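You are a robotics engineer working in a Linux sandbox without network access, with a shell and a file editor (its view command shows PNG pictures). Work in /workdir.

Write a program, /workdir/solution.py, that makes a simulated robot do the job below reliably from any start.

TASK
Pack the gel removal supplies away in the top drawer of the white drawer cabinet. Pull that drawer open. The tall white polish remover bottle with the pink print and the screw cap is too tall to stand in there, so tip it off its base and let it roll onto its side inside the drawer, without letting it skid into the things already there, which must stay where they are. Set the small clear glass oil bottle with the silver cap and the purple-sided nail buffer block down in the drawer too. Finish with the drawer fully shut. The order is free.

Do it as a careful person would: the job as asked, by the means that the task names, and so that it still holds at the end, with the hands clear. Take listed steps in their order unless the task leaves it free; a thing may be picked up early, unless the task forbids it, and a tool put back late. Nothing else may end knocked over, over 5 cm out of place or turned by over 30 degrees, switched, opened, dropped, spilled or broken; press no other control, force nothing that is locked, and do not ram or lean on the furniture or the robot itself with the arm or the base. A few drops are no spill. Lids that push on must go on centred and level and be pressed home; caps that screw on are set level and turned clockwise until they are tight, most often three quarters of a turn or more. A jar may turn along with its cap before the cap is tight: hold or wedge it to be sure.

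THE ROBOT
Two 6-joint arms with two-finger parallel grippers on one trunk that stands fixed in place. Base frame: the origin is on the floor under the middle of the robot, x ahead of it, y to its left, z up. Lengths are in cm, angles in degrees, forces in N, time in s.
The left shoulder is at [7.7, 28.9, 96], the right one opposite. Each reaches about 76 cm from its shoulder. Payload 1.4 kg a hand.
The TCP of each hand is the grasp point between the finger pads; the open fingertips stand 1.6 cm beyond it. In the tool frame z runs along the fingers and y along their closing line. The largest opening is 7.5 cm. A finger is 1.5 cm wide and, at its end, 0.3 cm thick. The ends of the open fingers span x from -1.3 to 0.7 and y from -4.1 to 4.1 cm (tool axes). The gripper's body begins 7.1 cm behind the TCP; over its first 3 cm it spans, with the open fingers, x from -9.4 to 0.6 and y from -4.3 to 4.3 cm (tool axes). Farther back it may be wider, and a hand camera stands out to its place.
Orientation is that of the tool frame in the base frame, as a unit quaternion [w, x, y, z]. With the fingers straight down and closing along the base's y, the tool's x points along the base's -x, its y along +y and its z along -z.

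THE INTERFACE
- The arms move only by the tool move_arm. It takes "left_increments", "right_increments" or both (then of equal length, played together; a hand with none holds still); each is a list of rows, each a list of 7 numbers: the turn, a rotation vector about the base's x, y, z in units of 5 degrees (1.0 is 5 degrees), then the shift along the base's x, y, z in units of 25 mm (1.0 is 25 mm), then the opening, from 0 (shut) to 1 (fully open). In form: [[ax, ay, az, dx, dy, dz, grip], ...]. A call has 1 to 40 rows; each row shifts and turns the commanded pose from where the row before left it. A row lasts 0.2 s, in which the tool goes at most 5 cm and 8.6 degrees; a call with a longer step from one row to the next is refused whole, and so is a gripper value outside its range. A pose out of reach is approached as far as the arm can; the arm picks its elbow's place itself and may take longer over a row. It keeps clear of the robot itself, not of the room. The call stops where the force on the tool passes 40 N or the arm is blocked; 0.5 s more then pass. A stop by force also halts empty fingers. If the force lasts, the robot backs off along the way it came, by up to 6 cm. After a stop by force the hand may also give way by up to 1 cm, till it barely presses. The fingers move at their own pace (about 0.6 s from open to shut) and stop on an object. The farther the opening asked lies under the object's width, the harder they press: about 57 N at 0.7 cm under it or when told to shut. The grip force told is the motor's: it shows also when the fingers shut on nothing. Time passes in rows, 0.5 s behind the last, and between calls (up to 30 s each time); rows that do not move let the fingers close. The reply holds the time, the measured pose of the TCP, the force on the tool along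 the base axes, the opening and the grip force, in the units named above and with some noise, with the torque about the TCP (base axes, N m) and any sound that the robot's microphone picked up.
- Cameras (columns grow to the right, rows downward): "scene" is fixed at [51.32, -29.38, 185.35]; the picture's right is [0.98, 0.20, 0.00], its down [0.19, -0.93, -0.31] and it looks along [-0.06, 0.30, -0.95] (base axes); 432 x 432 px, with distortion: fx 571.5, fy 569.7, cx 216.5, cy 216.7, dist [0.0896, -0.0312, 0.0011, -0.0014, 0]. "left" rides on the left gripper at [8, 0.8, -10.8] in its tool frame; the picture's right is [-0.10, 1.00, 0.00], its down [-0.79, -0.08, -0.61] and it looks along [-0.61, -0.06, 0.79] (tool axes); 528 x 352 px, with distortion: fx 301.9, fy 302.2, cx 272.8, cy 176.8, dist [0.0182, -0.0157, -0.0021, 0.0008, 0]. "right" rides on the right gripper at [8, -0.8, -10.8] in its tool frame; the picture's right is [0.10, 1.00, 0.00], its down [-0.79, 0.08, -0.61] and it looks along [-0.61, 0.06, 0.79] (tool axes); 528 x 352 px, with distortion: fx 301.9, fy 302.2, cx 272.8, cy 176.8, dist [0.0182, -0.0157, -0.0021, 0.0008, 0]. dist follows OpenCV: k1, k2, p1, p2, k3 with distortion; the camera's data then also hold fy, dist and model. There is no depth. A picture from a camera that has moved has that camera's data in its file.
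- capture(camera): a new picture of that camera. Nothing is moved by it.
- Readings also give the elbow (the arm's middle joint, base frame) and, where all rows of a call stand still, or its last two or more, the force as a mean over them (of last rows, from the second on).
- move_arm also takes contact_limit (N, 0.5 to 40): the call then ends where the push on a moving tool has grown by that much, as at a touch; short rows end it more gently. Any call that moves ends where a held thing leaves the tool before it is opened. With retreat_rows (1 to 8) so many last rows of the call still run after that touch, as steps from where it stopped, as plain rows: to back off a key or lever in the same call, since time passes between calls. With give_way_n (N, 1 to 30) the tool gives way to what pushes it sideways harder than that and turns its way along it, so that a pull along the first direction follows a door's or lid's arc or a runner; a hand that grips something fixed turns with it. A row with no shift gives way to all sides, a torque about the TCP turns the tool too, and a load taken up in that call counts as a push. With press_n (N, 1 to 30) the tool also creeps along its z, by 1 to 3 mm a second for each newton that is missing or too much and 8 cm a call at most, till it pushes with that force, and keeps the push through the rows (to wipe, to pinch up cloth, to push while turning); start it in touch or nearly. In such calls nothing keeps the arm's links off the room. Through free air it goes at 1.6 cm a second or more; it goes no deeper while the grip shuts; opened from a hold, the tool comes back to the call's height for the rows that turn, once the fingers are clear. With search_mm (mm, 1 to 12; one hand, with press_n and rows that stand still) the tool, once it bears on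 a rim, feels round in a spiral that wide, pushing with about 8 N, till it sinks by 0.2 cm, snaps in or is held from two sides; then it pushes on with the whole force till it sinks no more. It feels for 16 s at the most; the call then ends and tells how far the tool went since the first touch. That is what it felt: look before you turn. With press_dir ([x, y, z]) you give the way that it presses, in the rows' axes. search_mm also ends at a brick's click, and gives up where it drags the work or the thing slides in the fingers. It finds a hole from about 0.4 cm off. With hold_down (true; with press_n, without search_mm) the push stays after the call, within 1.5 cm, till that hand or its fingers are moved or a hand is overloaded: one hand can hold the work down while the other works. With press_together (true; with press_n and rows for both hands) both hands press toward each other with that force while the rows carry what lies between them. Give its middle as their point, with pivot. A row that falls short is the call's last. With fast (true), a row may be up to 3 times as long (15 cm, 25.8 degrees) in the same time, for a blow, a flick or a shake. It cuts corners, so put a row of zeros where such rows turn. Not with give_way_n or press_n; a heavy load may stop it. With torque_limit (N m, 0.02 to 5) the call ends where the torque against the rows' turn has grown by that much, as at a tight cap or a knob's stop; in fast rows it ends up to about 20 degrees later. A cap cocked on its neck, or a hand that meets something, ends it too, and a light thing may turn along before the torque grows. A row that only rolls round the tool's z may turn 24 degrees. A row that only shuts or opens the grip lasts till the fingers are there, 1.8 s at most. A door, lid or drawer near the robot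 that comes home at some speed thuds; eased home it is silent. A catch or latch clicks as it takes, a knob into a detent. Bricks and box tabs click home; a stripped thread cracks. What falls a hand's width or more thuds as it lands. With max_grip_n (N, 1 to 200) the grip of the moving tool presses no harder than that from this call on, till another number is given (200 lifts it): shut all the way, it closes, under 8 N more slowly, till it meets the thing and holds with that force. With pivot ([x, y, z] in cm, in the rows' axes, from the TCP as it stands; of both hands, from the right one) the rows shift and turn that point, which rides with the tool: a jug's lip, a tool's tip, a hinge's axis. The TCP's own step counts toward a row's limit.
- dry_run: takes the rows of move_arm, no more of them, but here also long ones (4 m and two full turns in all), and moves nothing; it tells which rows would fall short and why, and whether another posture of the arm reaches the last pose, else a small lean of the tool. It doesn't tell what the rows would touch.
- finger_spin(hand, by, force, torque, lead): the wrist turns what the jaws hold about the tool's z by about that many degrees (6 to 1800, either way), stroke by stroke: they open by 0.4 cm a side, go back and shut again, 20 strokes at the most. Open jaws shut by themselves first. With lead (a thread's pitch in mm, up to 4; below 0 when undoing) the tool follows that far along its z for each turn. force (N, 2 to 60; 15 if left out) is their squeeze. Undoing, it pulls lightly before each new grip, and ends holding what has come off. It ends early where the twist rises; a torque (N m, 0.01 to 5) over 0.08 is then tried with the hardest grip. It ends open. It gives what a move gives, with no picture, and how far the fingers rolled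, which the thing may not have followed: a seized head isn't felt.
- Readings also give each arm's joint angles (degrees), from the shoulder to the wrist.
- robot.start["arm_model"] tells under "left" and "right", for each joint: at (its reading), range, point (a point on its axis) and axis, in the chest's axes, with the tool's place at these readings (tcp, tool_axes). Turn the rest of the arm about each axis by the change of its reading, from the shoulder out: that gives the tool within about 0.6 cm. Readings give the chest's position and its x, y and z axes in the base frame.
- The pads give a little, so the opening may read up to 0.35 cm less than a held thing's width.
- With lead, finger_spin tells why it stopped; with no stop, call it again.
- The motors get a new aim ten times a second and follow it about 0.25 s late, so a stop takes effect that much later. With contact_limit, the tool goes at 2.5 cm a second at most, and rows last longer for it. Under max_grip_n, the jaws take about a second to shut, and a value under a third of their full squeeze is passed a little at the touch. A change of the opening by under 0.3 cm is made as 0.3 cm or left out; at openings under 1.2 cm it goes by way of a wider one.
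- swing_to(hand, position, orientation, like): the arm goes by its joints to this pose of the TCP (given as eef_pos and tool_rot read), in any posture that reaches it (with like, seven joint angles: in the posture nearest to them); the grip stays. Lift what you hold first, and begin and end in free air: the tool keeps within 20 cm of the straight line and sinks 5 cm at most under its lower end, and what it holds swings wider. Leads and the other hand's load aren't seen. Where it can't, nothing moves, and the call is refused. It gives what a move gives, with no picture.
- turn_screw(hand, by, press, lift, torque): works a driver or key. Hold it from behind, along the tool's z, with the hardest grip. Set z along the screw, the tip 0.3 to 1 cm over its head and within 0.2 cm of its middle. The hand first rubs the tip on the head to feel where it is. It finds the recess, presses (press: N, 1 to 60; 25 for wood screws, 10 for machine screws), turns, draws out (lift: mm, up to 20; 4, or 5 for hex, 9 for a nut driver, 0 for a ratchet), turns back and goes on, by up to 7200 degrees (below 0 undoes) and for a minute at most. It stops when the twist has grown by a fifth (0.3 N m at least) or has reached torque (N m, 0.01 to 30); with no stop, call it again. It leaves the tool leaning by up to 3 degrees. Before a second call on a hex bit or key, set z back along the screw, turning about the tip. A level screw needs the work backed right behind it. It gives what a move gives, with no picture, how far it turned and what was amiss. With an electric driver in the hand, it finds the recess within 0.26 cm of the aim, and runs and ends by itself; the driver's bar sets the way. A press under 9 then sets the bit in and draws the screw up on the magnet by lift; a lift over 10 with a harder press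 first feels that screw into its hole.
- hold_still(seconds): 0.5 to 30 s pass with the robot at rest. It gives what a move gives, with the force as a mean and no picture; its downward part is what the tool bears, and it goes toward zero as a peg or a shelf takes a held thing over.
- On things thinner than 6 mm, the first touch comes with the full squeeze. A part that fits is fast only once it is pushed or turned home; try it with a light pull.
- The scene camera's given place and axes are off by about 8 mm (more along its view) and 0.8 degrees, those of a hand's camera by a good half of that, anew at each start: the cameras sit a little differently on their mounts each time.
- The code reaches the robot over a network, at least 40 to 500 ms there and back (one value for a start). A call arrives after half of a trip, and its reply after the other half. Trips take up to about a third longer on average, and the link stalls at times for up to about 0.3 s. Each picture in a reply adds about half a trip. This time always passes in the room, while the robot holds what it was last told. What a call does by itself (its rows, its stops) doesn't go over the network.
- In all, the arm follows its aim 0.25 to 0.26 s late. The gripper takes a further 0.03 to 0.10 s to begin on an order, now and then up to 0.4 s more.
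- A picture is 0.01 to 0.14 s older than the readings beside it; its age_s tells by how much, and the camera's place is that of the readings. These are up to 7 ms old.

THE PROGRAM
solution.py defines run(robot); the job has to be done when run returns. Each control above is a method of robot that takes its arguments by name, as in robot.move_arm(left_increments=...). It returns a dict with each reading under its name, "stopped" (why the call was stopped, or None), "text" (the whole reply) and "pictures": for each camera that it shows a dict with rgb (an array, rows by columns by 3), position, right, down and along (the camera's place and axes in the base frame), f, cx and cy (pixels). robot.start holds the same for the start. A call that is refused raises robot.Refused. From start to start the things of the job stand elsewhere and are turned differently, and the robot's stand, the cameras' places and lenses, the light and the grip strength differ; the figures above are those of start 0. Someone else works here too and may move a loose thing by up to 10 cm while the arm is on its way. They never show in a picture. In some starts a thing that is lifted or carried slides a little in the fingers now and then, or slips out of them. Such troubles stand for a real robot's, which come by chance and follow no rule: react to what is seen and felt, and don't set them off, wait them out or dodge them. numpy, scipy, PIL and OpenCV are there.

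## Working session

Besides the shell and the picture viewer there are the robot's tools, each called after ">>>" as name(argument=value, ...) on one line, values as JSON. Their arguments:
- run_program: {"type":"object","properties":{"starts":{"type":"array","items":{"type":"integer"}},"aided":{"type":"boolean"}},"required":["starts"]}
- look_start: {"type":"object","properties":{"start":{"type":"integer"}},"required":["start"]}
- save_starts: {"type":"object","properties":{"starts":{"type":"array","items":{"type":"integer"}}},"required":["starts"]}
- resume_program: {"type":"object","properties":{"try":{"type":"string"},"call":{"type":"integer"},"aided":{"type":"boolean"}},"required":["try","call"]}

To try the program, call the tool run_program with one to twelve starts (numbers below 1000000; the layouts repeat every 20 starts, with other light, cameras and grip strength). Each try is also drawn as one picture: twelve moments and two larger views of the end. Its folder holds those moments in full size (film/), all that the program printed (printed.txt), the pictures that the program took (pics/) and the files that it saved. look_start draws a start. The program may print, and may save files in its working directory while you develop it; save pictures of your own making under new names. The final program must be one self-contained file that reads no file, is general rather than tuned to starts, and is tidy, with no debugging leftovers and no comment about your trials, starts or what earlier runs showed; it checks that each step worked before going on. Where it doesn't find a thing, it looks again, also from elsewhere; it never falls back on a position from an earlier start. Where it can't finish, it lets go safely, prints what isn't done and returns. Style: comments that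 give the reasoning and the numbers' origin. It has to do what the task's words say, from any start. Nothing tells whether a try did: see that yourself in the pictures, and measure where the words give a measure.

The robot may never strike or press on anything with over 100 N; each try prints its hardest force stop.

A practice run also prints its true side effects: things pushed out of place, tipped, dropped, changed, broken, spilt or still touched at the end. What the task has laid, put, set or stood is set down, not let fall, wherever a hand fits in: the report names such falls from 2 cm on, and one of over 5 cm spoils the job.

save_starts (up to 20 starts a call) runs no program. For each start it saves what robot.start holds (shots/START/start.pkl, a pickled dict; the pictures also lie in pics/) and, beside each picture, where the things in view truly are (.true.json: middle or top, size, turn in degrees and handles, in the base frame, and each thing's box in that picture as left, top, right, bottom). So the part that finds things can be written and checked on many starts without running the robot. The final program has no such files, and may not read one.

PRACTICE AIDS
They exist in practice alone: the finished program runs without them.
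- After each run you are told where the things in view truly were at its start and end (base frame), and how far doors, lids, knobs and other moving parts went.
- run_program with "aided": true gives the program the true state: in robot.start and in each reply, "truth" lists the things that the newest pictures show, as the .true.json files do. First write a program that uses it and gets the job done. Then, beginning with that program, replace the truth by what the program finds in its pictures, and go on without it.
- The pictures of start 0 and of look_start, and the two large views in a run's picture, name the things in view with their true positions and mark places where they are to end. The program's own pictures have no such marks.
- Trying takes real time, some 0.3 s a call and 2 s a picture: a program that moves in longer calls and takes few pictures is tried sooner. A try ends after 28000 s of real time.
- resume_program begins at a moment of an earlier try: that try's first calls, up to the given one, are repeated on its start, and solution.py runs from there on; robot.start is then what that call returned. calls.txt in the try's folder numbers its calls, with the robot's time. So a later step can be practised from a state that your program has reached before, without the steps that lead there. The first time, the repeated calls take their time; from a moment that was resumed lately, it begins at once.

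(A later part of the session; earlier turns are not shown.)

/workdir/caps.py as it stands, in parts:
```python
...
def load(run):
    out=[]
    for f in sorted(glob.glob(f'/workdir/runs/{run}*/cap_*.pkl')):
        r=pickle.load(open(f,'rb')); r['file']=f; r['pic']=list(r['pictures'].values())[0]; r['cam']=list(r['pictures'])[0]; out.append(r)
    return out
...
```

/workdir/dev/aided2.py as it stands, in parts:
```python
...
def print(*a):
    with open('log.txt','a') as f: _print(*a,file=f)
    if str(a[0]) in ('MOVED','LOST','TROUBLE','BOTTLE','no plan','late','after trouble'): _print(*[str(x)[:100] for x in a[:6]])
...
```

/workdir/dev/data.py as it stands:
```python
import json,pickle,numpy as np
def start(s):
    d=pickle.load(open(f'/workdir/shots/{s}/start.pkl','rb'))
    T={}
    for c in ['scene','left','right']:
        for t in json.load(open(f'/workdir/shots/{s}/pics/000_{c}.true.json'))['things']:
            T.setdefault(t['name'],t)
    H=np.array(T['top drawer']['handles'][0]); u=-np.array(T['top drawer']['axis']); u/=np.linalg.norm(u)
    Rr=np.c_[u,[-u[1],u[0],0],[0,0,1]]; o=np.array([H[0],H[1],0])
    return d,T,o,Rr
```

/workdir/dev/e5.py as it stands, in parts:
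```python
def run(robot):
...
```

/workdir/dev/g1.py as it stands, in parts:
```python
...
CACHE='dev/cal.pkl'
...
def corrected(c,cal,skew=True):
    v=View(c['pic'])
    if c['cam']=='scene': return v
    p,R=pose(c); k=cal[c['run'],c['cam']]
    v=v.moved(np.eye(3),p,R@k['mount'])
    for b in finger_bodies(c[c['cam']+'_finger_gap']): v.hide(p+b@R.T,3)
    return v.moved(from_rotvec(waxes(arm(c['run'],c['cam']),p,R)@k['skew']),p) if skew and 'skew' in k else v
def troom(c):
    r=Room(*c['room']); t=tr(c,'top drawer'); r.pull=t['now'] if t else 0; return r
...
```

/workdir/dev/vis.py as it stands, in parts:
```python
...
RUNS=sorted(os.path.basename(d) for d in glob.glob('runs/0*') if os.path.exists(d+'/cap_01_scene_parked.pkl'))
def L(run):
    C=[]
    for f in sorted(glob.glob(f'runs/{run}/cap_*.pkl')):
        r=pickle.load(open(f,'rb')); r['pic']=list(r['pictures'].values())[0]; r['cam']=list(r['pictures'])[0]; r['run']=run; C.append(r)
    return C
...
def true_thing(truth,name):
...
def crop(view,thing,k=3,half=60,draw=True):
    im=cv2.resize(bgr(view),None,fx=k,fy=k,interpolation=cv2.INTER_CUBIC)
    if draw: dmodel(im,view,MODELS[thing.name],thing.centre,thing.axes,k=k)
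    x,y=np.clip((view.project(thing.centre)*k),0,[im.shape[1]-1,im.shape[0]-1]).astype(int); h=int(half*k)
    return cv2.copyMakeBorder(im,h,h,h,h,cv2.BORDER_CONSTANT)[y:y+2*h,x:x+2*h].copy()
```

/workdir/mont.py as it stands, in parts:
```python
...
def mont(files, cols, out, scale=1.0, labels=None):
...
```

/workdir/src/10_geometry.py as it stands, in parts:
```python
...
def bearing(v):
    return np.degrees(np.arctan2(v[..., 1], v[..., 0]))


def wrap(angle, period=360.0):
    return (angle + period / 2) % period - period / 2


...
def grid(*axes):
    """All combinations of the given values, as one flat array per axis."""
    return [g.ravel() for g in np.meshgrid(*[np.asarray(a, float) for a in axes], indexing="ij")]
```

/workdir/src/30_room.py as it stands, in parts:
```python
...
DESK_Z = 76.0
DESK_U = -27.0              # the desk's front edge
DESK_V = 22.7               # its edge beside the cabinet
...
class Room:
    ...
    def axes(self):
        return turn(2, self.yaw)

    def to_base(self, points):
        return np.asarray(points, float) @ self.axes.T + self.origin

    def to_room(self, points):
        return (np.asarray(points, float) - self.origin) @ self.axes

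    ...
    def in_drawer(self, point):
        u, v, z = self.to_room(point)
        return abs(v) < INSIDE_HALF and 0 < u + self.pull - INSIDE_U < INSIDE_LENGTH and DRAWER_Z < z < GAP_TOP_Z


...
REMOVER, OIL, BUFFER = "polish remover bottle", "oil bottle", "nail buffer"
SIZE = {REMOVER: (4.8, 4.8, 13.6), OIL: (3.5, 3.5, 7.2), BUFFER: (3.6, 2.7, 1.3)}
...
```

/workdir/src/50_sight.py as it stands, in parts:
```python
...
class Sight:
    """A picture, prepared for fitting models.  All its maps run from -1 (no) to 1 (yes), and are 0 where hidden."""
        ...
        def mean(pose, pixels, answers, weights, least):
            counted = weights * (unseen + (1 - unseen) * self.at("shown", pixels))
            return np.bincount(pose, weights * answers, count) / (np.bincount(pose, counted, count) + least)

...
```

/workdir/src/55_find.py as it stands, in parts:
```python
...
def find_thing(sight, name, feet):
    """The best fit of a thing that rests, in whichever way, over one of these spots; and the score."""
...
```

```bash
cd /workdir && cat dev/aided2.py dev/e5.py dev/vis.py dev/g1.py dev/h1.py dev/f1.py b.sh; ls runs | head -60
```

```text
import pickle
np.set_printoptions(precision=2,suppress=True,linewidth=190)
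_print=print
def print(*a):
    with open('log.txt','a') as f: _print(*a,file=f)
    if str(a[0]) in ('MOVED','LOST','TROUBLE','BOTTLE','no plan','late','after trouble'): _print(*[str(x)[:100] for x in a[:6]])
TN={REMOVER:'polish remover bottle',OIL:'cuticle oil bottle',BUFFER:'nail buffer'}
class Job:
    def __init__(s,robot):
        s.robot=robot; s.readings=dict(robot.start); s.n=0; s.cont={}
        s.hands={n:Hand(robot,n,s.readings) for n in HANDS}
        s.truth=s.snap('scene','init')['truth']
        t=s.tr('top drawer'); ax=-np.array(t['axis']); H=np.array(t['handles'][0])+unit(ax)*t['now']
        s.room=Room(H,bearing(ax)); s.room.pull=t['now']
        for n,m in (HANDS,HANDS[::-1]): s.hands[n].other=s.hands[m]; s.hands[n].room=s.room
        s.absorb()
    def tr(s,name): return next((t for t in s.truth if t['name']==name),None)
    def snap(s,cam,tag,**more):
        r=s.robot.capture(camera=cam); r={**s.readings,**r,**more}; r['tag']=tag; r.pop('arm_model',None)
        if hasattr(s,'room'): r['room']=(s.room.origin,s.room.yaw)
        pickle.dump(r,open(f'cap_{s.n:02d}_{cam}_{tag}.pkl','wb')); s.n+=1
        return r
    def update(s,cam='scene',tag='upd'):
        s.truth=s.snap(cam,tag)['truth']; s.absorb()
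    def absorb(s):
        room=s.room
        t=s.tr('top drawer')
        if t: room.pull=t['now']
        cont=[]; held=[h.load[0] for h in s.hands.values() if h.load]
        for t in s.truth:
            name=next((n for n in TN if TN[n]==t['name']),None)
            if name==BUFFER and abs(t['size'][1]-2.7)>.01: name=None
            if name in held: continue
            if name:
                c=np.array(t['centre'])
                if t['tilt']>45:
                    lid=s.tr('lid' if name==REMOVER else 'oil brush cap')
                    a=bearing(np.array(lid['centre'])-c) if lid and name!=BUFFER else t['yaw']+90
                    room.things[name]=Thing(name,c,turn(2,a)@turn(1,90))
                else: room.things[name]=Thing(name,[c[0],c[1],t['foot_top_z'][0]+SIZE[name][2]/2],turn(2,t['yaw']))
            elif 'size' in t and 'centre' in t and room.in_drawer(t['centre']) and t['name'] not in ('lid','oil brush cap'):
                cont.append((t['name'],room.to_room(t['centre'])+[room.pull,0,0],t['size'],t['yaw']))
        if len(cont)>=len(s.cont): s.cont=cont
        room.contents=[Box(room.to_base(c-[room.pull,0,0]),z,y) for _,c,z,y in s.cont]
    def log(s,h,tag,p=None):
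        print(f"{s.readings['time_s']:.1f} {h.name} {tag}",'at',s.room.to_room(h.pose()[0]),'err','' if p is None else h.pose()[0]-p,'slack',h.slack[:3],'F',h.read('contact_force'),'gap',h.read('finger_gap'),h.read('grasp_force'),[l[:90] for l in s.readings['text'].split('\n') if not l.startswith(('left_','right_','chest','time_s','left joints','right joints'))] or '')
    def view(s,h,pts,along,dist,tag):
        h.opening=FULL_GAP
        m,p,R=plan_view(h,s.room.to_base(pts),s.room.axes@along,dist)
        print('view',h.name,tag,round(m,1))
        if m<9: h.travel(p,R); s.update(h.name,tag); return True
    def best(s,plan):
        pl={n:plan(h) for n,h in s.hands.items()}; n=min(pl,key=lambda n:pl[n][0])
        if not np.isfinite(pl[n][0]): raise Trouble('no plan '+plan.__name__)
        return (s.hands[n],*pl[n][1:])
    def cab(s,h,tag): return s.view(h,np.stack(grid([FRONT_U],(-15,0,15),(25,40,55,66)),-1),[.75,0,-.65],45,tag)
    def open_drawer(s):
        h,p,R=s.best(plan_pull)
        z=R[0][:,2]; h.opening=3.6; u=s.room.axes[:,0]
        h.travel(p[0]-8*z,R[0]); s.snap(h.name,'prehandle')
        h.move(p[0]-3.5*z,R[0],within=.3)
        h.follow(p[0],R[0],4); s.log(h,'at handle',p[0])
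        h.fingers(0,30); s.log(h,'gripped',p[0])
        h.follow(p[1:],R[1:],7.0); s.log(h,'pulled',p[-1])
        lag=(p[-1]-h.pose()[0])@u
        if lag<-.7: h.follow(p[-1],R[-1],4.0,strain=max(lag,-2)*u); s.log(h,'pulled2',p[-1])
        h.relax(); h.fingers(3.6); s.log(h,'open',p[-1])
        h.move(h.pose()[0]-3.5*R[-1][:,2]); h.move(h.pose()[0]+5*UP); s.room.pull=-s.room.to_room(p[-1])[0]
        s.look_drawer(h,'drawer'); s.update(tag='opened'); print('pull',s.room.pull,'contents',s.cont); s.main=h
    def look_drawer(s,h,tag):
        s.view(h,np.stack(grid(np.linspace(FRONT_U-s.room.pull,0,5),(-12,0,12),[DRAWER_Z+3]),-1),[0.15,0,-1],45,tag)
    def moved(s,thing): 
        d=s.room.things[thing.name].centre-thing.centre
        if np.linalg.norm(d)>.7: print('MOVED',thing.name,d,bearing(s.room.things[thing.name].axes[:,0])-bearing(thing.axes[:,0])); return True
    def pick(s,c,thing):
        h,p,R=c.hand,c.p,c.R; z=R[:,2]
        h.opening=FULL_GAP
        h.travel(p-STAND_OFF*z,R); s.update(h.name,'pre_'+thing.name[:3])
        if s.moved(thing): return False
        h.opening=open_for(c.width,3.5)
        h.move(p-4*z,R,within=.4); s.update(h.name,'pre2_'+thing.name[:3])
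        if s.moved(thing): print('late'); h.move(p-STAND_OFF*z,R); return False
        if thing.name==BUFFER:
            for depth in np.arange(.2,2,.5):
                h.follow(p-depth*UP,R,3)
                if h.pose()[0][2]-(p[2]-depth)>.4: break
            s.log(h,'at desk',p); h.follow(h.pose()[0]-.25*UP,R,3)
        else: h.follow(p,R,4)
        s.log(h,'at',p); s.slack0=h.slack.copy()
        h.fingers(0,GRIP_FORCE[thing.name]); s.log(h,'grip',p)
        h.load=(thing.name,*in_tool(thing,*h.pose())); del s.room.things[thing.name]
        h.move(p+5*UP,speed=6); s.log(h,'lifted',p+5*UP); r=s.snap(h.name,'held_'+thing.name[:3]); s.cmp(h,r)
        if h.read('finger_gap')<c.width-1.2: print('LOST'); raise Trouble('lost')
        return True
    def cmp(s,h,r):
        for t in r['truth']:
            if t['name']==TN[h.load[0]] and t['size'][1]!=2.6: print('   true-thought',np.array(t['centre'])-h.held().centre+UP*(SIZE[h.load[0]][2]-t['size'][2])/2,t['tilt'])
    def put(s,c):
        h,places=c.hand,c.places
        p,R,val=put_poses(h,places,*h.load[1:],c.width); i=val.argmin(); p,R=p[i],R[i]
        print('put at',s.room.to_room(places.centre[i]),val[i],'tool z',R[:,2])
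        h.travel(p+9*UP,R); s.log(h,'above',p+9*UP); s.cmp(h,s.snap(h.name,'carried_'+places.name[:3]))
        h.move(p+3*UP,R,speed=6)
        for depth in np.arange(.4,3.5,.6):
            h.follow(p-depth*UP,R,2.5)
            if h.pose()[0][2]-(p[2]-depth)>.5: break
        s.log(h,'touch',p)
        s.room.things[places.name]=h.held(); h.load=None; h.slack=s.slack0
        h.relax(); h.fingers(open_for(c.width,2.0)); s.log(h,'released',p)
        h.move(h.pose()[0]+9*UP,speed=7); s.update(h.name,'put_'+places.name[:3])
        print('now at',s.room.to_room(s.room.things[places.name].centre))
    def carry(s,name):
        for leg in range(6):
            th=s.room.things[name]; G=drawer_places(s.room,name)
            if s.room.in_drawer(th.centre): return True
            c=plan_carry(list(s.hands.values()),th,G)
            if c.hand is None: print('no plan',name); return
            try:
                if s.pick(c,th):
                    s.put(c)
                    if c.places is G: return True
            except Trouble as e:
                print('TROUBLE',e,s.readings['text'][-300:]); h=c.hand; s.snap(h.name,'trouble')
                if h.read('finger_gap')>c.width-1.2 and h.load: raise
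                h.load=None; s.room.things[name]=th; h.opening=FULL_GAP; h.follow(h.pose()[0]-8*h.pose()[1][:,2],h.pose()[1],8); s.update(h.name,'lost'); h.park(); s.update(tag='lost')
                print('after trouble',s.room.to_room(s.room.things[name].centre),s.room.things[name].lying)
    def tip(s):
        h,p,R=s.best(plan_tip); print('tip',h.name,R[0][:,2])
        h.opening=FULL_GAP; h.travel(p[0]+[0,0,6]-2*s.room.axes[:,0],R[0]); s.snap(h.name,'pretip0'); h.fingers(FORK_GAP)
        h.move(p[0],R[0],within=.3); s.update(h.name,'pretip')
        b0=s.room.to_room(s.room.things[REMOVER].centre)
        h.follow(p[1:],R[1:],3.0); s.log(h,'tipped',p[-1])
        h.move(p[0]+6*UP,R[0]); s.look_drawer(h,'lying')
        b=s.room.things[REMOVER]
        print('BOTTLE',b0,'->',s.room.to_room(b.centre),'axis',b.axes[:,2]@s.room.axes)
    def shut(s):
        h,p,R=s.best(plan_push); u=s.room.axes[:,0]; print('push',h.name,R[0][:,2],R[-1][:,2],R[0][:,0],s.room.to_room(p[0]),s.room.to_room(p[-1]))
        h.fingers(0,10); h.travel(p[0]+6*UP,R[0])
        h.move(p[0],R[0],within=.5)
        h.follow(p[1:],R[1:],5.0); s.log(h,'pushed',p[-1]); s.update(h.name,'pushed'); print('pull',s.room.pull)
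        for k in (2,3.5):
            if 'click' in s.readings['text']: break
            h.follow(p[-1],R[-1],3.0,strain=k*u); s.log(h,'pressed',p[-1])
        h.move(p[-1]-4*u+2*UP,R[-1]); s.cab(h,'shut'); print('pull',s.room.pull)
GRIP_FORCE = {REMOVER: 20.0, OIL: 15.0, BUFFER: 8.0}
def run(robot):
    j=Job(robot); L=j.hands['left']
    for h in j.hands.values(): h.park()
    j.update(tag='parked')
    for n in HANDS:
        h=j.hands[n]
        if n=='left' or np.isfinite(plan_pull(h)[0]): j.cab(h,'cab')
        if n=='left':
            for k,v in enumerate((34,52)): j.view(h,np.stack(grid((-25,-14,-3),v+np.array([-12,0,12]),[DESK_Z+3]),-1),[.5,.1,-.85],42,f'desk{k}')
    j.open_drawer()
    if j.carry(REMOVER): j.tip()
    j.carry(BUFFER); j.carry(OIL)
    j.look_drawer(j.main,'packed')
    for n,t in j.room.things.items(): print(n,j.room.to_room(t.centre)+[j.room.pull,0,0])
    if j.room.things[REMOVER].lying or not j.room.in_drawer(j.room.things[REMOVER].centre): j.shut()
    for h in j.hands.values(): h.park()
    j.update(tag='end')
import sys,time,glob,pickle,os; sys.path[:0]=['dev','.']
exec(''.join(open(f).read() for f in sorted(glob.glob('src/[1-6]*.py'))))
from caps import load
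from mont import mont
np.set_printoptions(precision=2,suppress=True,linewidth=200)
RUNS=sorted(os.path.basename(d) for d in glob.glob('runs/0*') if os.path.exists(d+'/cap_01_scene_parked.pkl'))
def L(run):
    C=[]
    for f in sorted(glob.glob(f'runs/{run}/cap_*.pkl')):
        r=pickle.load(open(f,'rb')); r['pic']=list(r['pictures'].values())[0]; r['cam']=list(r['pictures'])[0]; r['run']=run; C.append(r)
    return C
def pose(c):
    w,x,y,z=c[c['cam']+'_tool_rot']; return np.array(c[c['cam']+'_eef_pos']),Rotation.from_quat([x,y,z,w]).as_matrix()
def hview(c,mask=True):
    v=View(c['pic']); p,R=pose(c)
    if mask:
        for b in finger_bodies(c[c['cam']+'_finger_gap']): v.hide(p+b@R.T,10)
    return v
def draw(im,view,lines,col=(0,0,255)):
    for a,b in np.reshape(lines,(-1,2,3)):
        cv2.polylines(im,[(view.project(np.linspace(a,b,12))*16).astype(np.int32)],False,col,1,cv2.LINE_AA,4)
    return im
def bgr(v): return v.rgb[...,::-1].copy()
def tr(c,name): return next((t for t in c['truth'] if t['name']==name),None)
def dmodel(im,view,model,centre,axes,col=(0,0,255),k=1):
    eye=(view.eye-centre)@axes
    a,b,one,other=np.moveaxis(model.edges,1,0)
    one,other=((eye-a)*one).sum(1)>0,((eye-a)*other).sum(1)>0
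    on=(one!=other)|(one&model.sharp)
    for p,q in zip(view.project(a[on]@axes.T+centre),view.project(b[on]@axes.T+centre)):
        cv2.line(im,tuple((((p+.5)*k-.5)*16).astype(int).tolist()),tuple((((q+.5)*k-.5)*16).astype(int).tolist()),col,1,cv2.LINE_AA,4)
    return im
TN={REMOVER:'polish remover bottle',OIL:'cuticle oil bottle',BUFFER:'nail buffer'}
def true_thing(truth,name):
    g=lambda n:next((t for t in truth if t['name']==n and (n!='nail buffer' or abs(t['size'][1]-2.7)<.01)),None)
    t=g(TN[name])
    if t is None: return None
    c=np.array(t['centre'])
    if t['tilt']>45:
        lid=g('lid' if name==REMOVER else 'oil brush cap')
        a=bearing(np.array(lid['centre'])-c) if lid and name!=BUFFER else t['yaw']+90
        return Thing(name,c,turn(2,a)@turn(1,90))
    return Thing(name,[c[0],c[1],t['foot_top_z'][0]+SIZE[name][2]/2],turn(2,t['yaw']))
def crop(view,thing,k=3,half=60,draw=True):
    im=cv2.resize(bgr(view),None,fx=k,fy=k,interpolation=cv2.INTER_CUBIC)
    if draw: dmodel(im,view,MODELS[thing.name],thing.centre,thing.axes,k=k)
    x,y=np.clip((view.project(thing.centre)*k),0,[im.shape[1]-1,im.shape[0]-1]).astype(int); h=int(half*k)
    return cv2.copyMakeBorder(im,h,h,h,h,cv2.BORDER_CONSTANT)[y:y+2*h,x:x+2*h].copy()
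import sys; sys.path[:0]=['dev','.']
from vis import *
from data import start
CACHE='dev/cal.pkl'
def arm(run,h): return Arm(start(int(run.split('start')[1]))[0],h)
def waxes(a,p,R): return R@turn(2,-a.inverse(p,R)[0][5])
def corrected(c,cal,skew=True):
    v=View(c['pic'])
    if c['cam']=='scene': return v
    p,R=pose(c); k=cal[c['run'],c['cam']]
    v=v.moved(np.eye(3),p,R@k['mount'])
    for b in finger_bodies(c[c['cam']+'_finger_gap']): v.hide(p+b@R.T,3)
    return v.moved(from_rotvec(waxes(arm(c['run'],c['cam']),p,R)@k['skew']),p) if skew and 'skew' in k else v
def troom(c):
    r=Room(*c['room']); t=tr(c,'top drawer'); r.pull=t['now'] if t else 0; return r
if __name__=='__main__':
  cal={}; ims=[]; lab=[]; E=[]
  for run in RUNS:
    if run[:3] in ('010','011','012','014','015') : continue
    C=L(run); d=start(int(run.split('start')[1]))[0]
    rough,_=find_room(Sight(View(C[0]['pic']),True))
    for h in HANDS:
        w,x,y,z=d[h+'_tool_rot']; R=Rotation.from_quat([x,y,z,w]).as_matrix(); p=np.array(d[h+'_eef_pos'])
        m,val=find_mount(View(d['pictures'][h]).moved(R.T,p,-p),7.5); cal[run,h]=dict(mount=m)
        c=next((c for c in C if c['tag']=='cab' and c['cam']==h),None)
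        if c is None: continue
        p,R=pose(c); m2,val2=find_mount(View(c['pic']).moved(R.T,p,-p),c[h+'_finger_gap'])
        v=corrected(c,cal); t0=time.time()
        s=Seen(v,rough,(FRONT_U,0,52),8.0,(-5,-2.5,0,2.5,5),tilt=2.5)
        skew=-to_rotvec(s.turn); origin=rough.origin-(s.undo(p)-p); cal[run,h]['skew']=skew@waxes(arm(run,h),p,R)
        E.append(origin-troom(c).origin)
        print(run,h,'mount',m,m2-m,'skew',skew,'origin err',E[-1],'yaw err %.1f'%(rough.yaw-troom(c).yaw),'%.2f %.1fs'%(s.score,time.time()-t0))
        o=s.about+s.shift+s.turn@(rough.origin-s.about); im=dmodel(bgr(v),v,cabinet_model(5,20),o,s.turn@rough.axes); dmodel(im,v,drawer_model(True),o,s.turn@rough.axes)
        ims.append((s.score,im,run+h))
  print(np.mean(E,0),np.std(E,0))
  pickle.dump(cal,open(CACHE,'wb')); ims.sort(key=lambda x:x[0])
  mont([i[1] for i in ims[:6]],3,'view/a.png',1,[i[2] for i in ims])
import sys; sys.path[:0]=['dev','.']
from g1 import *
import json
from multiprocessing import Pool
cv2.setNumThreads(1)
def one(s):
    d,T,o,Rr=start(s); v=View(d['pictures']['scene']); room,_=find_room(Sight(v,True)); S=Sight(v)
    truth=json.load(open(f'shots/{s}/pics/000_scene.true.json'))['things']; out=[]
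    u,w=grid(np.arange(DESK_U+1,25,.8),np.arange(DESK_V+1,70,.8)); feet=room.to_base(np.c_[u,w,0*u+DESK_Z])
    for name in SIZE:
        t=true_thing(truth,name); t0=time.time(); f,val=find_thing(S,name,feet); dt=time.time()-t0
        if t is None: print(s,name,'not in view',val); continue
        tc=room.to_base((t.centre-o)@Rr)
        g,val2=find_thing(S,name,feet[np.linalg.norm((feet-tc)[:,:2],axis=1)>(8 if name==REMOVER else 5)])
        if g is not None and np.linalg.norm(g.centre-tc)<3: val2=0
        e=f.centre-tc if f else np.full(3,99.)
        dy=wrap(bearing(f.axes[:,0])-room.yaw-bearing(t.axes[:,0])+bearing(Rr[:,0]),{OIL:90,BUFFER:180,REMOVER:1e-3}[name]) if f else 0
        bad=np.linalg.norm(e[:2])>1.8 or abs(dy)>12 or abs(f.height-t.height)>.1
        out.append((name,s,val,val2,e,dy,dt,bad,crop(v,f or t,3,35),crop(v,g or t,3,35)))
    return out
if __name__=='__main__':
    R=sum(Pool(2).map(one,range(60)),[]); ims=[];lab=[]
    for name in SIZE:
        r=[x for x in R if x[0]==name]; good=[x for x in r if not x[7]]
        print(name,'time %.1f'%np.mean([x[6] for x in r]),'err',np.std([x[4] for x in good],0),'yaw %.1f'%np.std([x[5] for x in good]),'\n true',np.sort([x[2] for x in good])[[0,1,2,3,5,10,20]],'false',np.sort([x[3] for x in r])[::-1][[0,1,2,3,5,10,20]])
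        for x in r:
            if x[7] and len([l for l in lab if l[0]=='b'])<16: ims.append(x[8]); lab.append('bad %d %.2f'%(x[1],x[2]))
        for x in sorted(good,key=lambda x:x[2])[:3]: ims.append(x[8]); lab.append('low %d %.2f'%(x[1],x[2]))
        for x in sorted(r,key=lambda x:-x[3])[:3]: ims.append(x[9]); lab.append('false %d %.2f'%(x[1],x[3]))
    mont(ims[:40],8,'view/a.png',1,lab)
import sys; sys.path[:0]=['dev','.']
from vis import *
ims=[];lab=[]
name={'pol':REMOVER,'oil':OIL,'nai':BUFFER}[sys.argv[1][-3:]]
print(len(MODELS[name].edges),{k:len(v) for k,v in MODELS[name].spots.items()})
for run in RUNS[-12:]:
    for c in [c for c in L(run) if c['tag']==sys.argv[1]][:1]:
        t=true_thing(c['truth'],name)
        if t is None: continue
        v=hview(c); t0=time.time(); S=Sight(v)
        feet=t.centre-UP*t.height/2+np.stack(grid(np.arange(-10,10.1),np.arange(-10,10.1),[0]),-1)
        f,val=find_thing(S,name,feet)
        if f is None: print(run,'none'); continue
        print(run,'%.2f s'%(time.time()-t0),'%.2f'%val,f.centre-t.centre,f.axes[2].round(),{k:round(float(x[0]),2) for k,x in S.match(MODELS[name],f.centre[None],f.axes[None],1.2).items()})
        ims.append(crop(v,f,float(sys.argv[2]),int(sys.argv[3]))); lab.append(run[4:])
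mont(ims,4,'view/a.png',1,lab)
cd /workdir; cat src/[1-6]*.py "$@" > solution.py
002_start15
003_start0
004_start0
005_start0
006_start0
006_start1
006_start2
009_start0
010_start0
011_start0
012_start0
013_start1
014_start1
015_start1
016_start1
016_start2
016_start3
017_start10
017_start11
017_start4
017_start5
017_start6
017_start7
017_start8
017_start9
018_start10
018_start12
018_start13
018_start14
018_start15
018_start16
```

```bash
cd /workdir && cat dev/m4.py && python dev/m4.py desk0,desk1 017_start4,017_start7,018_start12 3 1 2>&1 | tail -3
```

```text
import sys; sys.path[:0]=['dev','.']
from vis import *
ims=[];lab=[]
for run in sys.argv[2].split(','):
    C=L(run)
    for tag in sys.argv[1].split(','):
        c=next((c for c in C if c['tag']==tag),None)
        if c: ims.append(bgr(View(c['pic']))); lab.append(run[4:]+' '+tag)
mont(ims,int(sys.argv[3]),'view/a.png',float(sys.argv[4]),lab)
```

View /workdir/view/a.png

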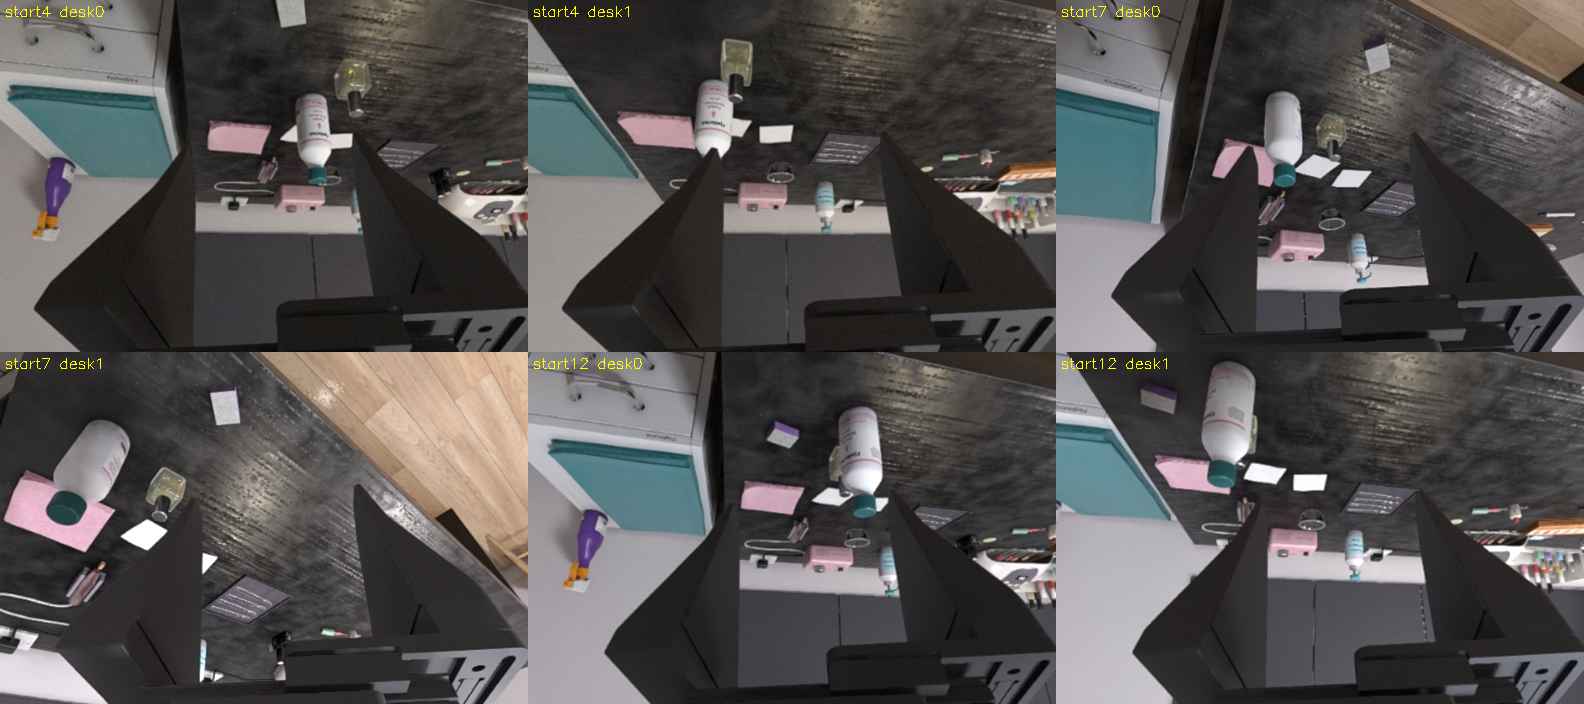

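```bash
cd /workdir && cat > dev/h2.py <<'EOF'
import sys; sys.path[:0]=['dev','.']
from g1 import *
from multiprocessing import Pool
cv2.setNumThreads(1)
cal=pickle.load(open(CACHE,'rb'))
TAGS=sys.argv[1].split(',')
def hull(t):
    e=MODELS[t.name].edges[:,0]; return t.centre+e@t.axes.T
def one(run):
    out=[]
    if (run,'left') not in cal: return out
    for c in L(run):
        if c['tag'] not in TAGS: continue
        v=corrected(c,cal); room=troom(c)
        u,w=grid(np.arange(DESK_U+1,25,.8),np.arange(DESK_V+1,75,.8)); feet=room.to_base(np.c_[u,w,0*u+DESK_Z])
        S=Sight(v)
        for name in SIZE:
            t=true_thing(c['truth'],name); t0=time.time(); f,val=find_thing(S,name,feet); dt=time.time()-t0
            if t is None:
                if f: out.append((name,run[4:]+c['tag'],0,val,np.zeros(3),0,dt,None,None,crop(v,f,2,50)))
                continue
            tc=t.centre
            e=f.centre-tc if f else np.full(3,99.)
            dy=wrap(bearing(f.axes[:,0])-bearing(t.axes[:,0]),{OIL:90,BUFFER:180,REMOVER:1e-3}[name]) if f else 0
            bad=np.linalg.norm(e[:2])>3 or abs(dy)>12 or abs(f.height-t.height)>.1
            if bad: g,val2=f,val
            else:
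                g,val2=find_thing(S,name,feet[np.linalg.norm((feet-tc)[:,:2],axis=1)>(9 if name==REMOVER else 6)])
                if g is not None and np.linalg.norm(g.centre-tc)<4: val2=0
            out.append((name,run[4:]+c['tag'],val,val2,e,dy,dt,bad,crop(v,t if bad else f,2,50),crop(v,g or t,2,50)))
    return out
if __name__=='__main__':
    R=sum(Pool(2).map(one,RUNS),[]); ims=[];lab=[]
    for name in SIZE:
        r=[x for x in R if x[0]==name]; good=[x for x in r if x[7] is not None and not x[7]]
        print(name,len(good),'of',sum(x[7] is not None for x in r),'time %.1f'%np.mean([x[6] for x in r]),'err',np.mean([x[4] for x in good],0),np.std([x[4] for x in good],0),'yaw %.1f'%np.std([x[5] for x in good]),'\n true',np.sort([x[2] for x in good])[[0,1,2,3,5,10,-1]],'false',np.sort([x[3] for x in r])[::-1][[0,1,2,3,5,10]])
        for x in [x for x in r if x[7]][:5]: ims.append(x[8]); lab.append('miss %s'%(x[1][5:]))
        for x in sorted(good,key=lambda x:x[2])[:4]: ims.append(x[8]); lab.append('low %s %.2f'%(x[1][5:],x[2]))
        for x in sorted(r,key=lambda x:-x[3])[:4]: ims.append(x[9]); lab.append('false %s %.2f'%(x[1][5:],x[3]))
    mont(ims[:40],8,'view/a.png',1,lab)
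EOF
time OMP_NUM_THREADS=1 OPENBLAS_NUM_THREADS=1 python dev/h2.py desk0,desk1
```

```text
polish remover bottle 33 of 37 time 0.5 err [ 0.16  0.41 -0.35] [0.43 0.47 0.27] yaw 0.0 
 true [0.26 0.54 0.54 0.55 0.56 0.58 0.68] false [0.4  0.38 0.38 0.36 0.35 0.34]
oil bottle 30 of 37 time 0.6 err [0.02 0.39 0.01] [0.45 0.41 0.19] yaw 2.1 
 true [0.35 0.36 0.39 0.4  0.41 0.42 0.58] false [0.43 0.26 0.25 0.23 0.22 0.16]
nail buffer 32 of 37 time 0.6 err [ 0.17  0.42 -0.39] [0.36 0.27 0.19] yaw 0.9 
 true [0.37 0.38 0.44 0.48 0.5  0.51 0.64] false [0.54 0.26 0.26 0.25 0.25 0.23]
real	1m5.809s
user	2m5.260s
sys	0m0.748s
```

View /workdir/view/a.png

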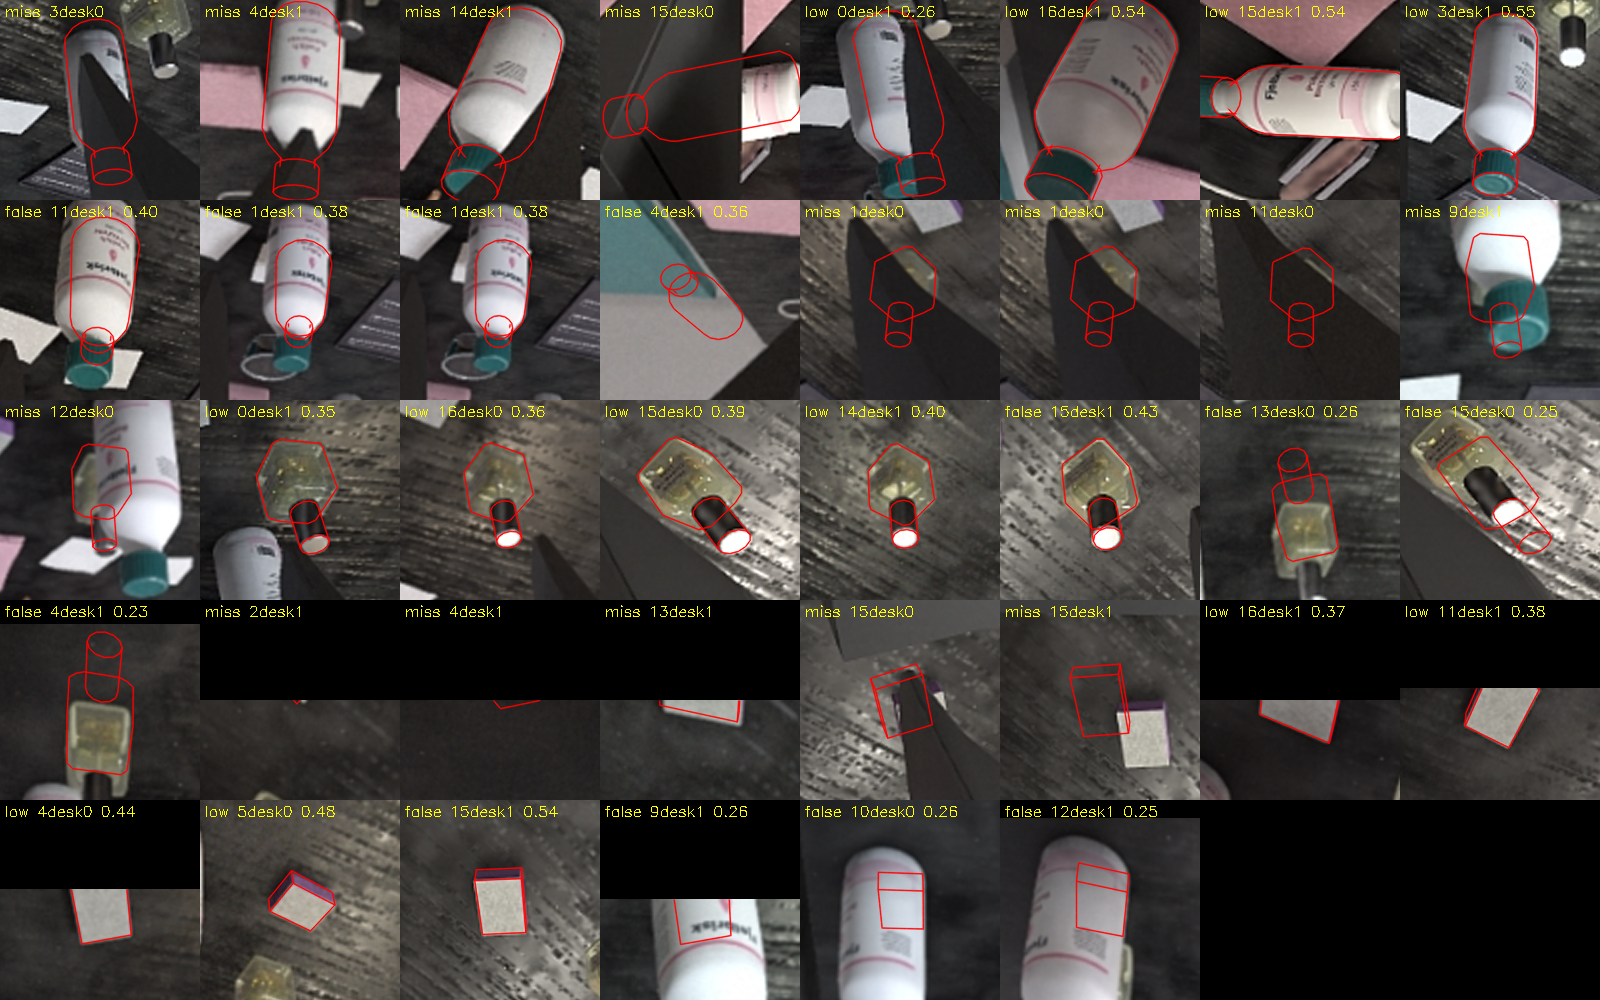

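```bash
cd /workdir; for r in runs/01[678]*; do echo -n "$(basename $r): "; grep true-thought $r/log.txt | sed 's/ *true-thought//; s/  */ /g' | tr '\n' '|'; echo; done; python dev/m4.py carried_pol,carried_oil,carried_nai 017_start4,017_start7,018_start12 3 1
```

```text
016_start1: 
016_start2: 
016_start3: 
017_start10:  [ 0.15 -0.08 -0.05] 1| [ 0.49 -0.58 0.47] 2|
017_start11:  [-0.06 -0.03 -0.03] 2| [ 0.07 0.02 -0.34] 2| [ 0.08 -0.18 0.04] 1| [ 0.03 -0.21 0.31] 2| [-0.02 0.27 0.06] 1| [ 0.19 -0.01 -0.19] 3| [ 0.32 -0.44 -0.07] 1| [-0.23 -0.34 0.08] 3| [0.01 0.18 0.04] 1| [-0.01 0.31 -0.2 ] 1| [ 0.03 -0.2 -0.13] 2| [ 0.11 -0.05 0.3 ] 1|
017_start4:  [ 0.01 0.02 -0.09] 1| [ 0.15 0.07 -0.27] 1| [-0.03 0.07 -0.03] 1| [ 0.09 0.18 -0.04] 1| [-0.03 0.1 -0.09] 1| [-0.12 0.12 0.35] 1| [-0.3 -0.07 -0.06] 1| [ 0.04 -0.04 -0.33] 2|
017_start5:  [-0.19 -0.1 0.07] 1| [-0.28 0.48 -0.35] 1| [ 0.13 -0.37 0.02] 2| [-0.04 -0.01 0.02] 2| [ 0.59 -0.29 0.23] 4| [ 0.3 -0.48 0.75] 4| [-0.3 0.02 -0.06] 1| [0.23 0.32 0.14] 2| [ 0.3 -0.16 -0.17] 2| [ 0.45 -0.44 0.35] 2|
017_start6:  [ 0.03 -0.03 -0.06] 1| [ 0.16 0.09 -0.16] 1| [-0.03 -0.18 -0.03] 0| [ 0.07 -0.05 -0.26] 0| [ 0.08 -0.33 -0.09] 0| [ 0.16 -0.2 0.01] 1| [ 0.45 -0.25 -0.08] 1| [ 0.12 0.03 -0.29] 3| [ 0.02 0.05 -0.09] 1| [ 0.16 0.08 -0.11] 0| [ 0.49 -0.23 -0.15] 2| [0.36 0.11 0.13] 1|
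017_start7:  [-0.29 -0.4 -0.2 ] 4| [ 0.58 0.93 -0.17] 3| [ 0.14 -0.01 -0.02] 0| [ 0.24 1.25 -0.94] 5| [ 0.03 -0.16 -0.12] 1| [0.61 0.89 0.2 ] 2|
017_start8:  [-0.05 -0.11 -0.13] 3| [ 0.04 -0.01 -0.25] 1| [-0.27 -0.24 -0. ] 0| [ 0.26 -0.1 0.02] 0| [-0.66 0.82 -0.06] 1| [-0.21 0.47 0.22] 1| [-0.09 -0.08 -0.11] 1| [-0.07 0.05 -0.54] 2|
017_start9:  [ 0.09 0.37 -0.09] 1| [ 0.07 -0.38 -0.17] 2| [0.26 0.28 0.09] 2| [ 0.04 0.13 -0.68] 2| [-0.12 0.19 -0.1 ] 1| [-0.17 -0.36 -0.05] 2| [-0.39 0.13 -0.17] 1| [-0.73 0.31 0.33] 3|
018_start10:  [ 0.1 -0.2 -0.12] 2| [ 0.26 -0.22 0.39] 1| [-0.27 0.04 -0.1 ] 2| [0.49 0.58 0.79] 1| [-0.01 -0.12 -0.07] 1| [ 0.12 0.25 -0.35] 2|
018_start12:  [-0.11 -0.4 -0.09] 2| [-0.39 -0.15 -0.52] 1| [-0.23 -0.18 -0.03] 0| [-0.32 -0.21 -0.24] 3| [-0.37 0.59 -0.08] 1| [0.22 0.33 0.41] 2| [-0.65 -0.27 -0.27] 2| [ 0.13 -0.26 -0.2 ] 3| [-0.09 0.33 -0.07] 2| [0.08 0.31 0.29] 1|
018_start13:  [ 0.15 0.14 -0.02] 2| [-0.15 0.36 -0.33] 5| [ 0.22 0.19 -0.06] 0| [ 0.46 1.03 -0.16] 3| [-0.24 0.2 -0.07] 1| [ 0.02 -0.19 -0.24] 5| [-0.05 -0.03 -0.08] 3| [0.09 0.27 0.45] 1|
018_start14:  [-0.05 -0.26 -0.06] 2| [ 0.19 0.63 -0.3 ] 3| [ 0.1 0.51 -0.08] 1| [-0.33 0.52 -0.04] 2| [-0.32 0.35 0.03] 1| [ 0.05 0.14 -0.59] 4| [-0.03 -0.55 -0.08] 1| [-0.05 -0.11 -0.1 ] 1| [ 0.22 0.99 -0.55] 7|
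018_start15:  [-0.21 -1.22 -0.08] 91| [-0.21 -0.37 -0.04] 86| [0.16 0.35 0.09] 90| [1. 0.7 0.03] 3| [ 0.19 -0.77 1.16] 92| [ 0.91 0.23 -1.98] 0| [ 0.79 0.11 -1.46] 0| [ 0.68 -0.01 -1.84] 0| [ 1.06 0.36 -1.31] 0| [-0.12 0.15 0.88] 93| [1.27 0.09 3.55] 4| [ 0.12 -0.65 -0.04] 0| [ 0.48 0.85 -0.25] 7|
018_start16:  [-0.12 -0.07 -0.03] 1| [ 0.05 0.29 -0.5 ] 1| [-0.08 -0.11 -0.07] 0| [ 0.13 1.16 -0.53] 1| [-0.2 -0.09 -0.09] 1| [0.2 0.21 0.13] 3| [ 0.53 -0.13 -0.1 ] 2| [ 0.4 -0.67 0.59] 3|grep: runs/016_start1/log.txt: No such file or directory
grep: runs/016_start2/log.txt: No such file or directory
grep: runs/016_start3/log.txt: No such file or directory
```

View /workdir/view/a.png

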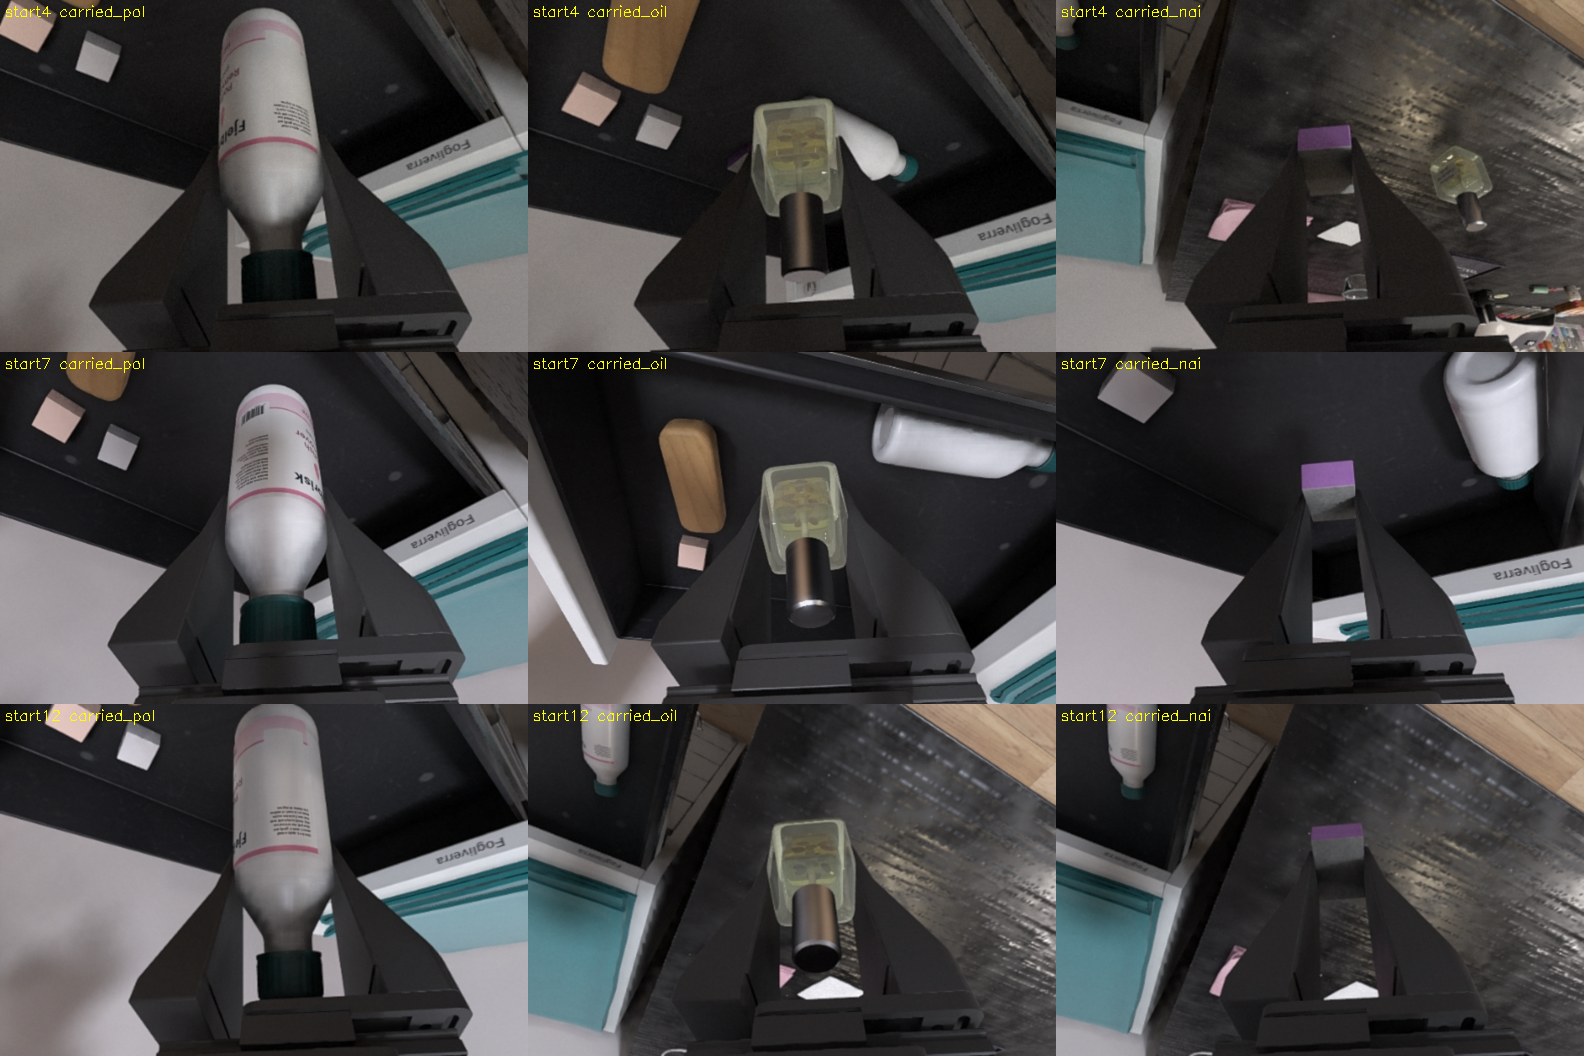

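```bash
cd /workdir && python dev/m4.py drawer,lying,packed 017_start9,018_start15,018_start13 3 1; python - <<'EOF'
import sys; sys.path[:0]=['/workdir/dev','/workdir']
from g1 import *
for run in ('017_start9','018_start15','018_start13','017_start4'):
    c=[c for c in L(run) if c['tag']=='opened'][0]; r=troom(c)
    print(run,[(t['name'],(r.to_room(t['centre'])+[r.pull,0,0]).round(1),t['size'],round(wrap(t['yaw']-r.yaw,180))) for t in c['truth'] if 'size' in t and r.in_drawer(t['centre'])])
EOF
```

```text
Traceback (most recent call last):
  File "<stdin>", line 5, in <module>
KeyError: 'centre'
```

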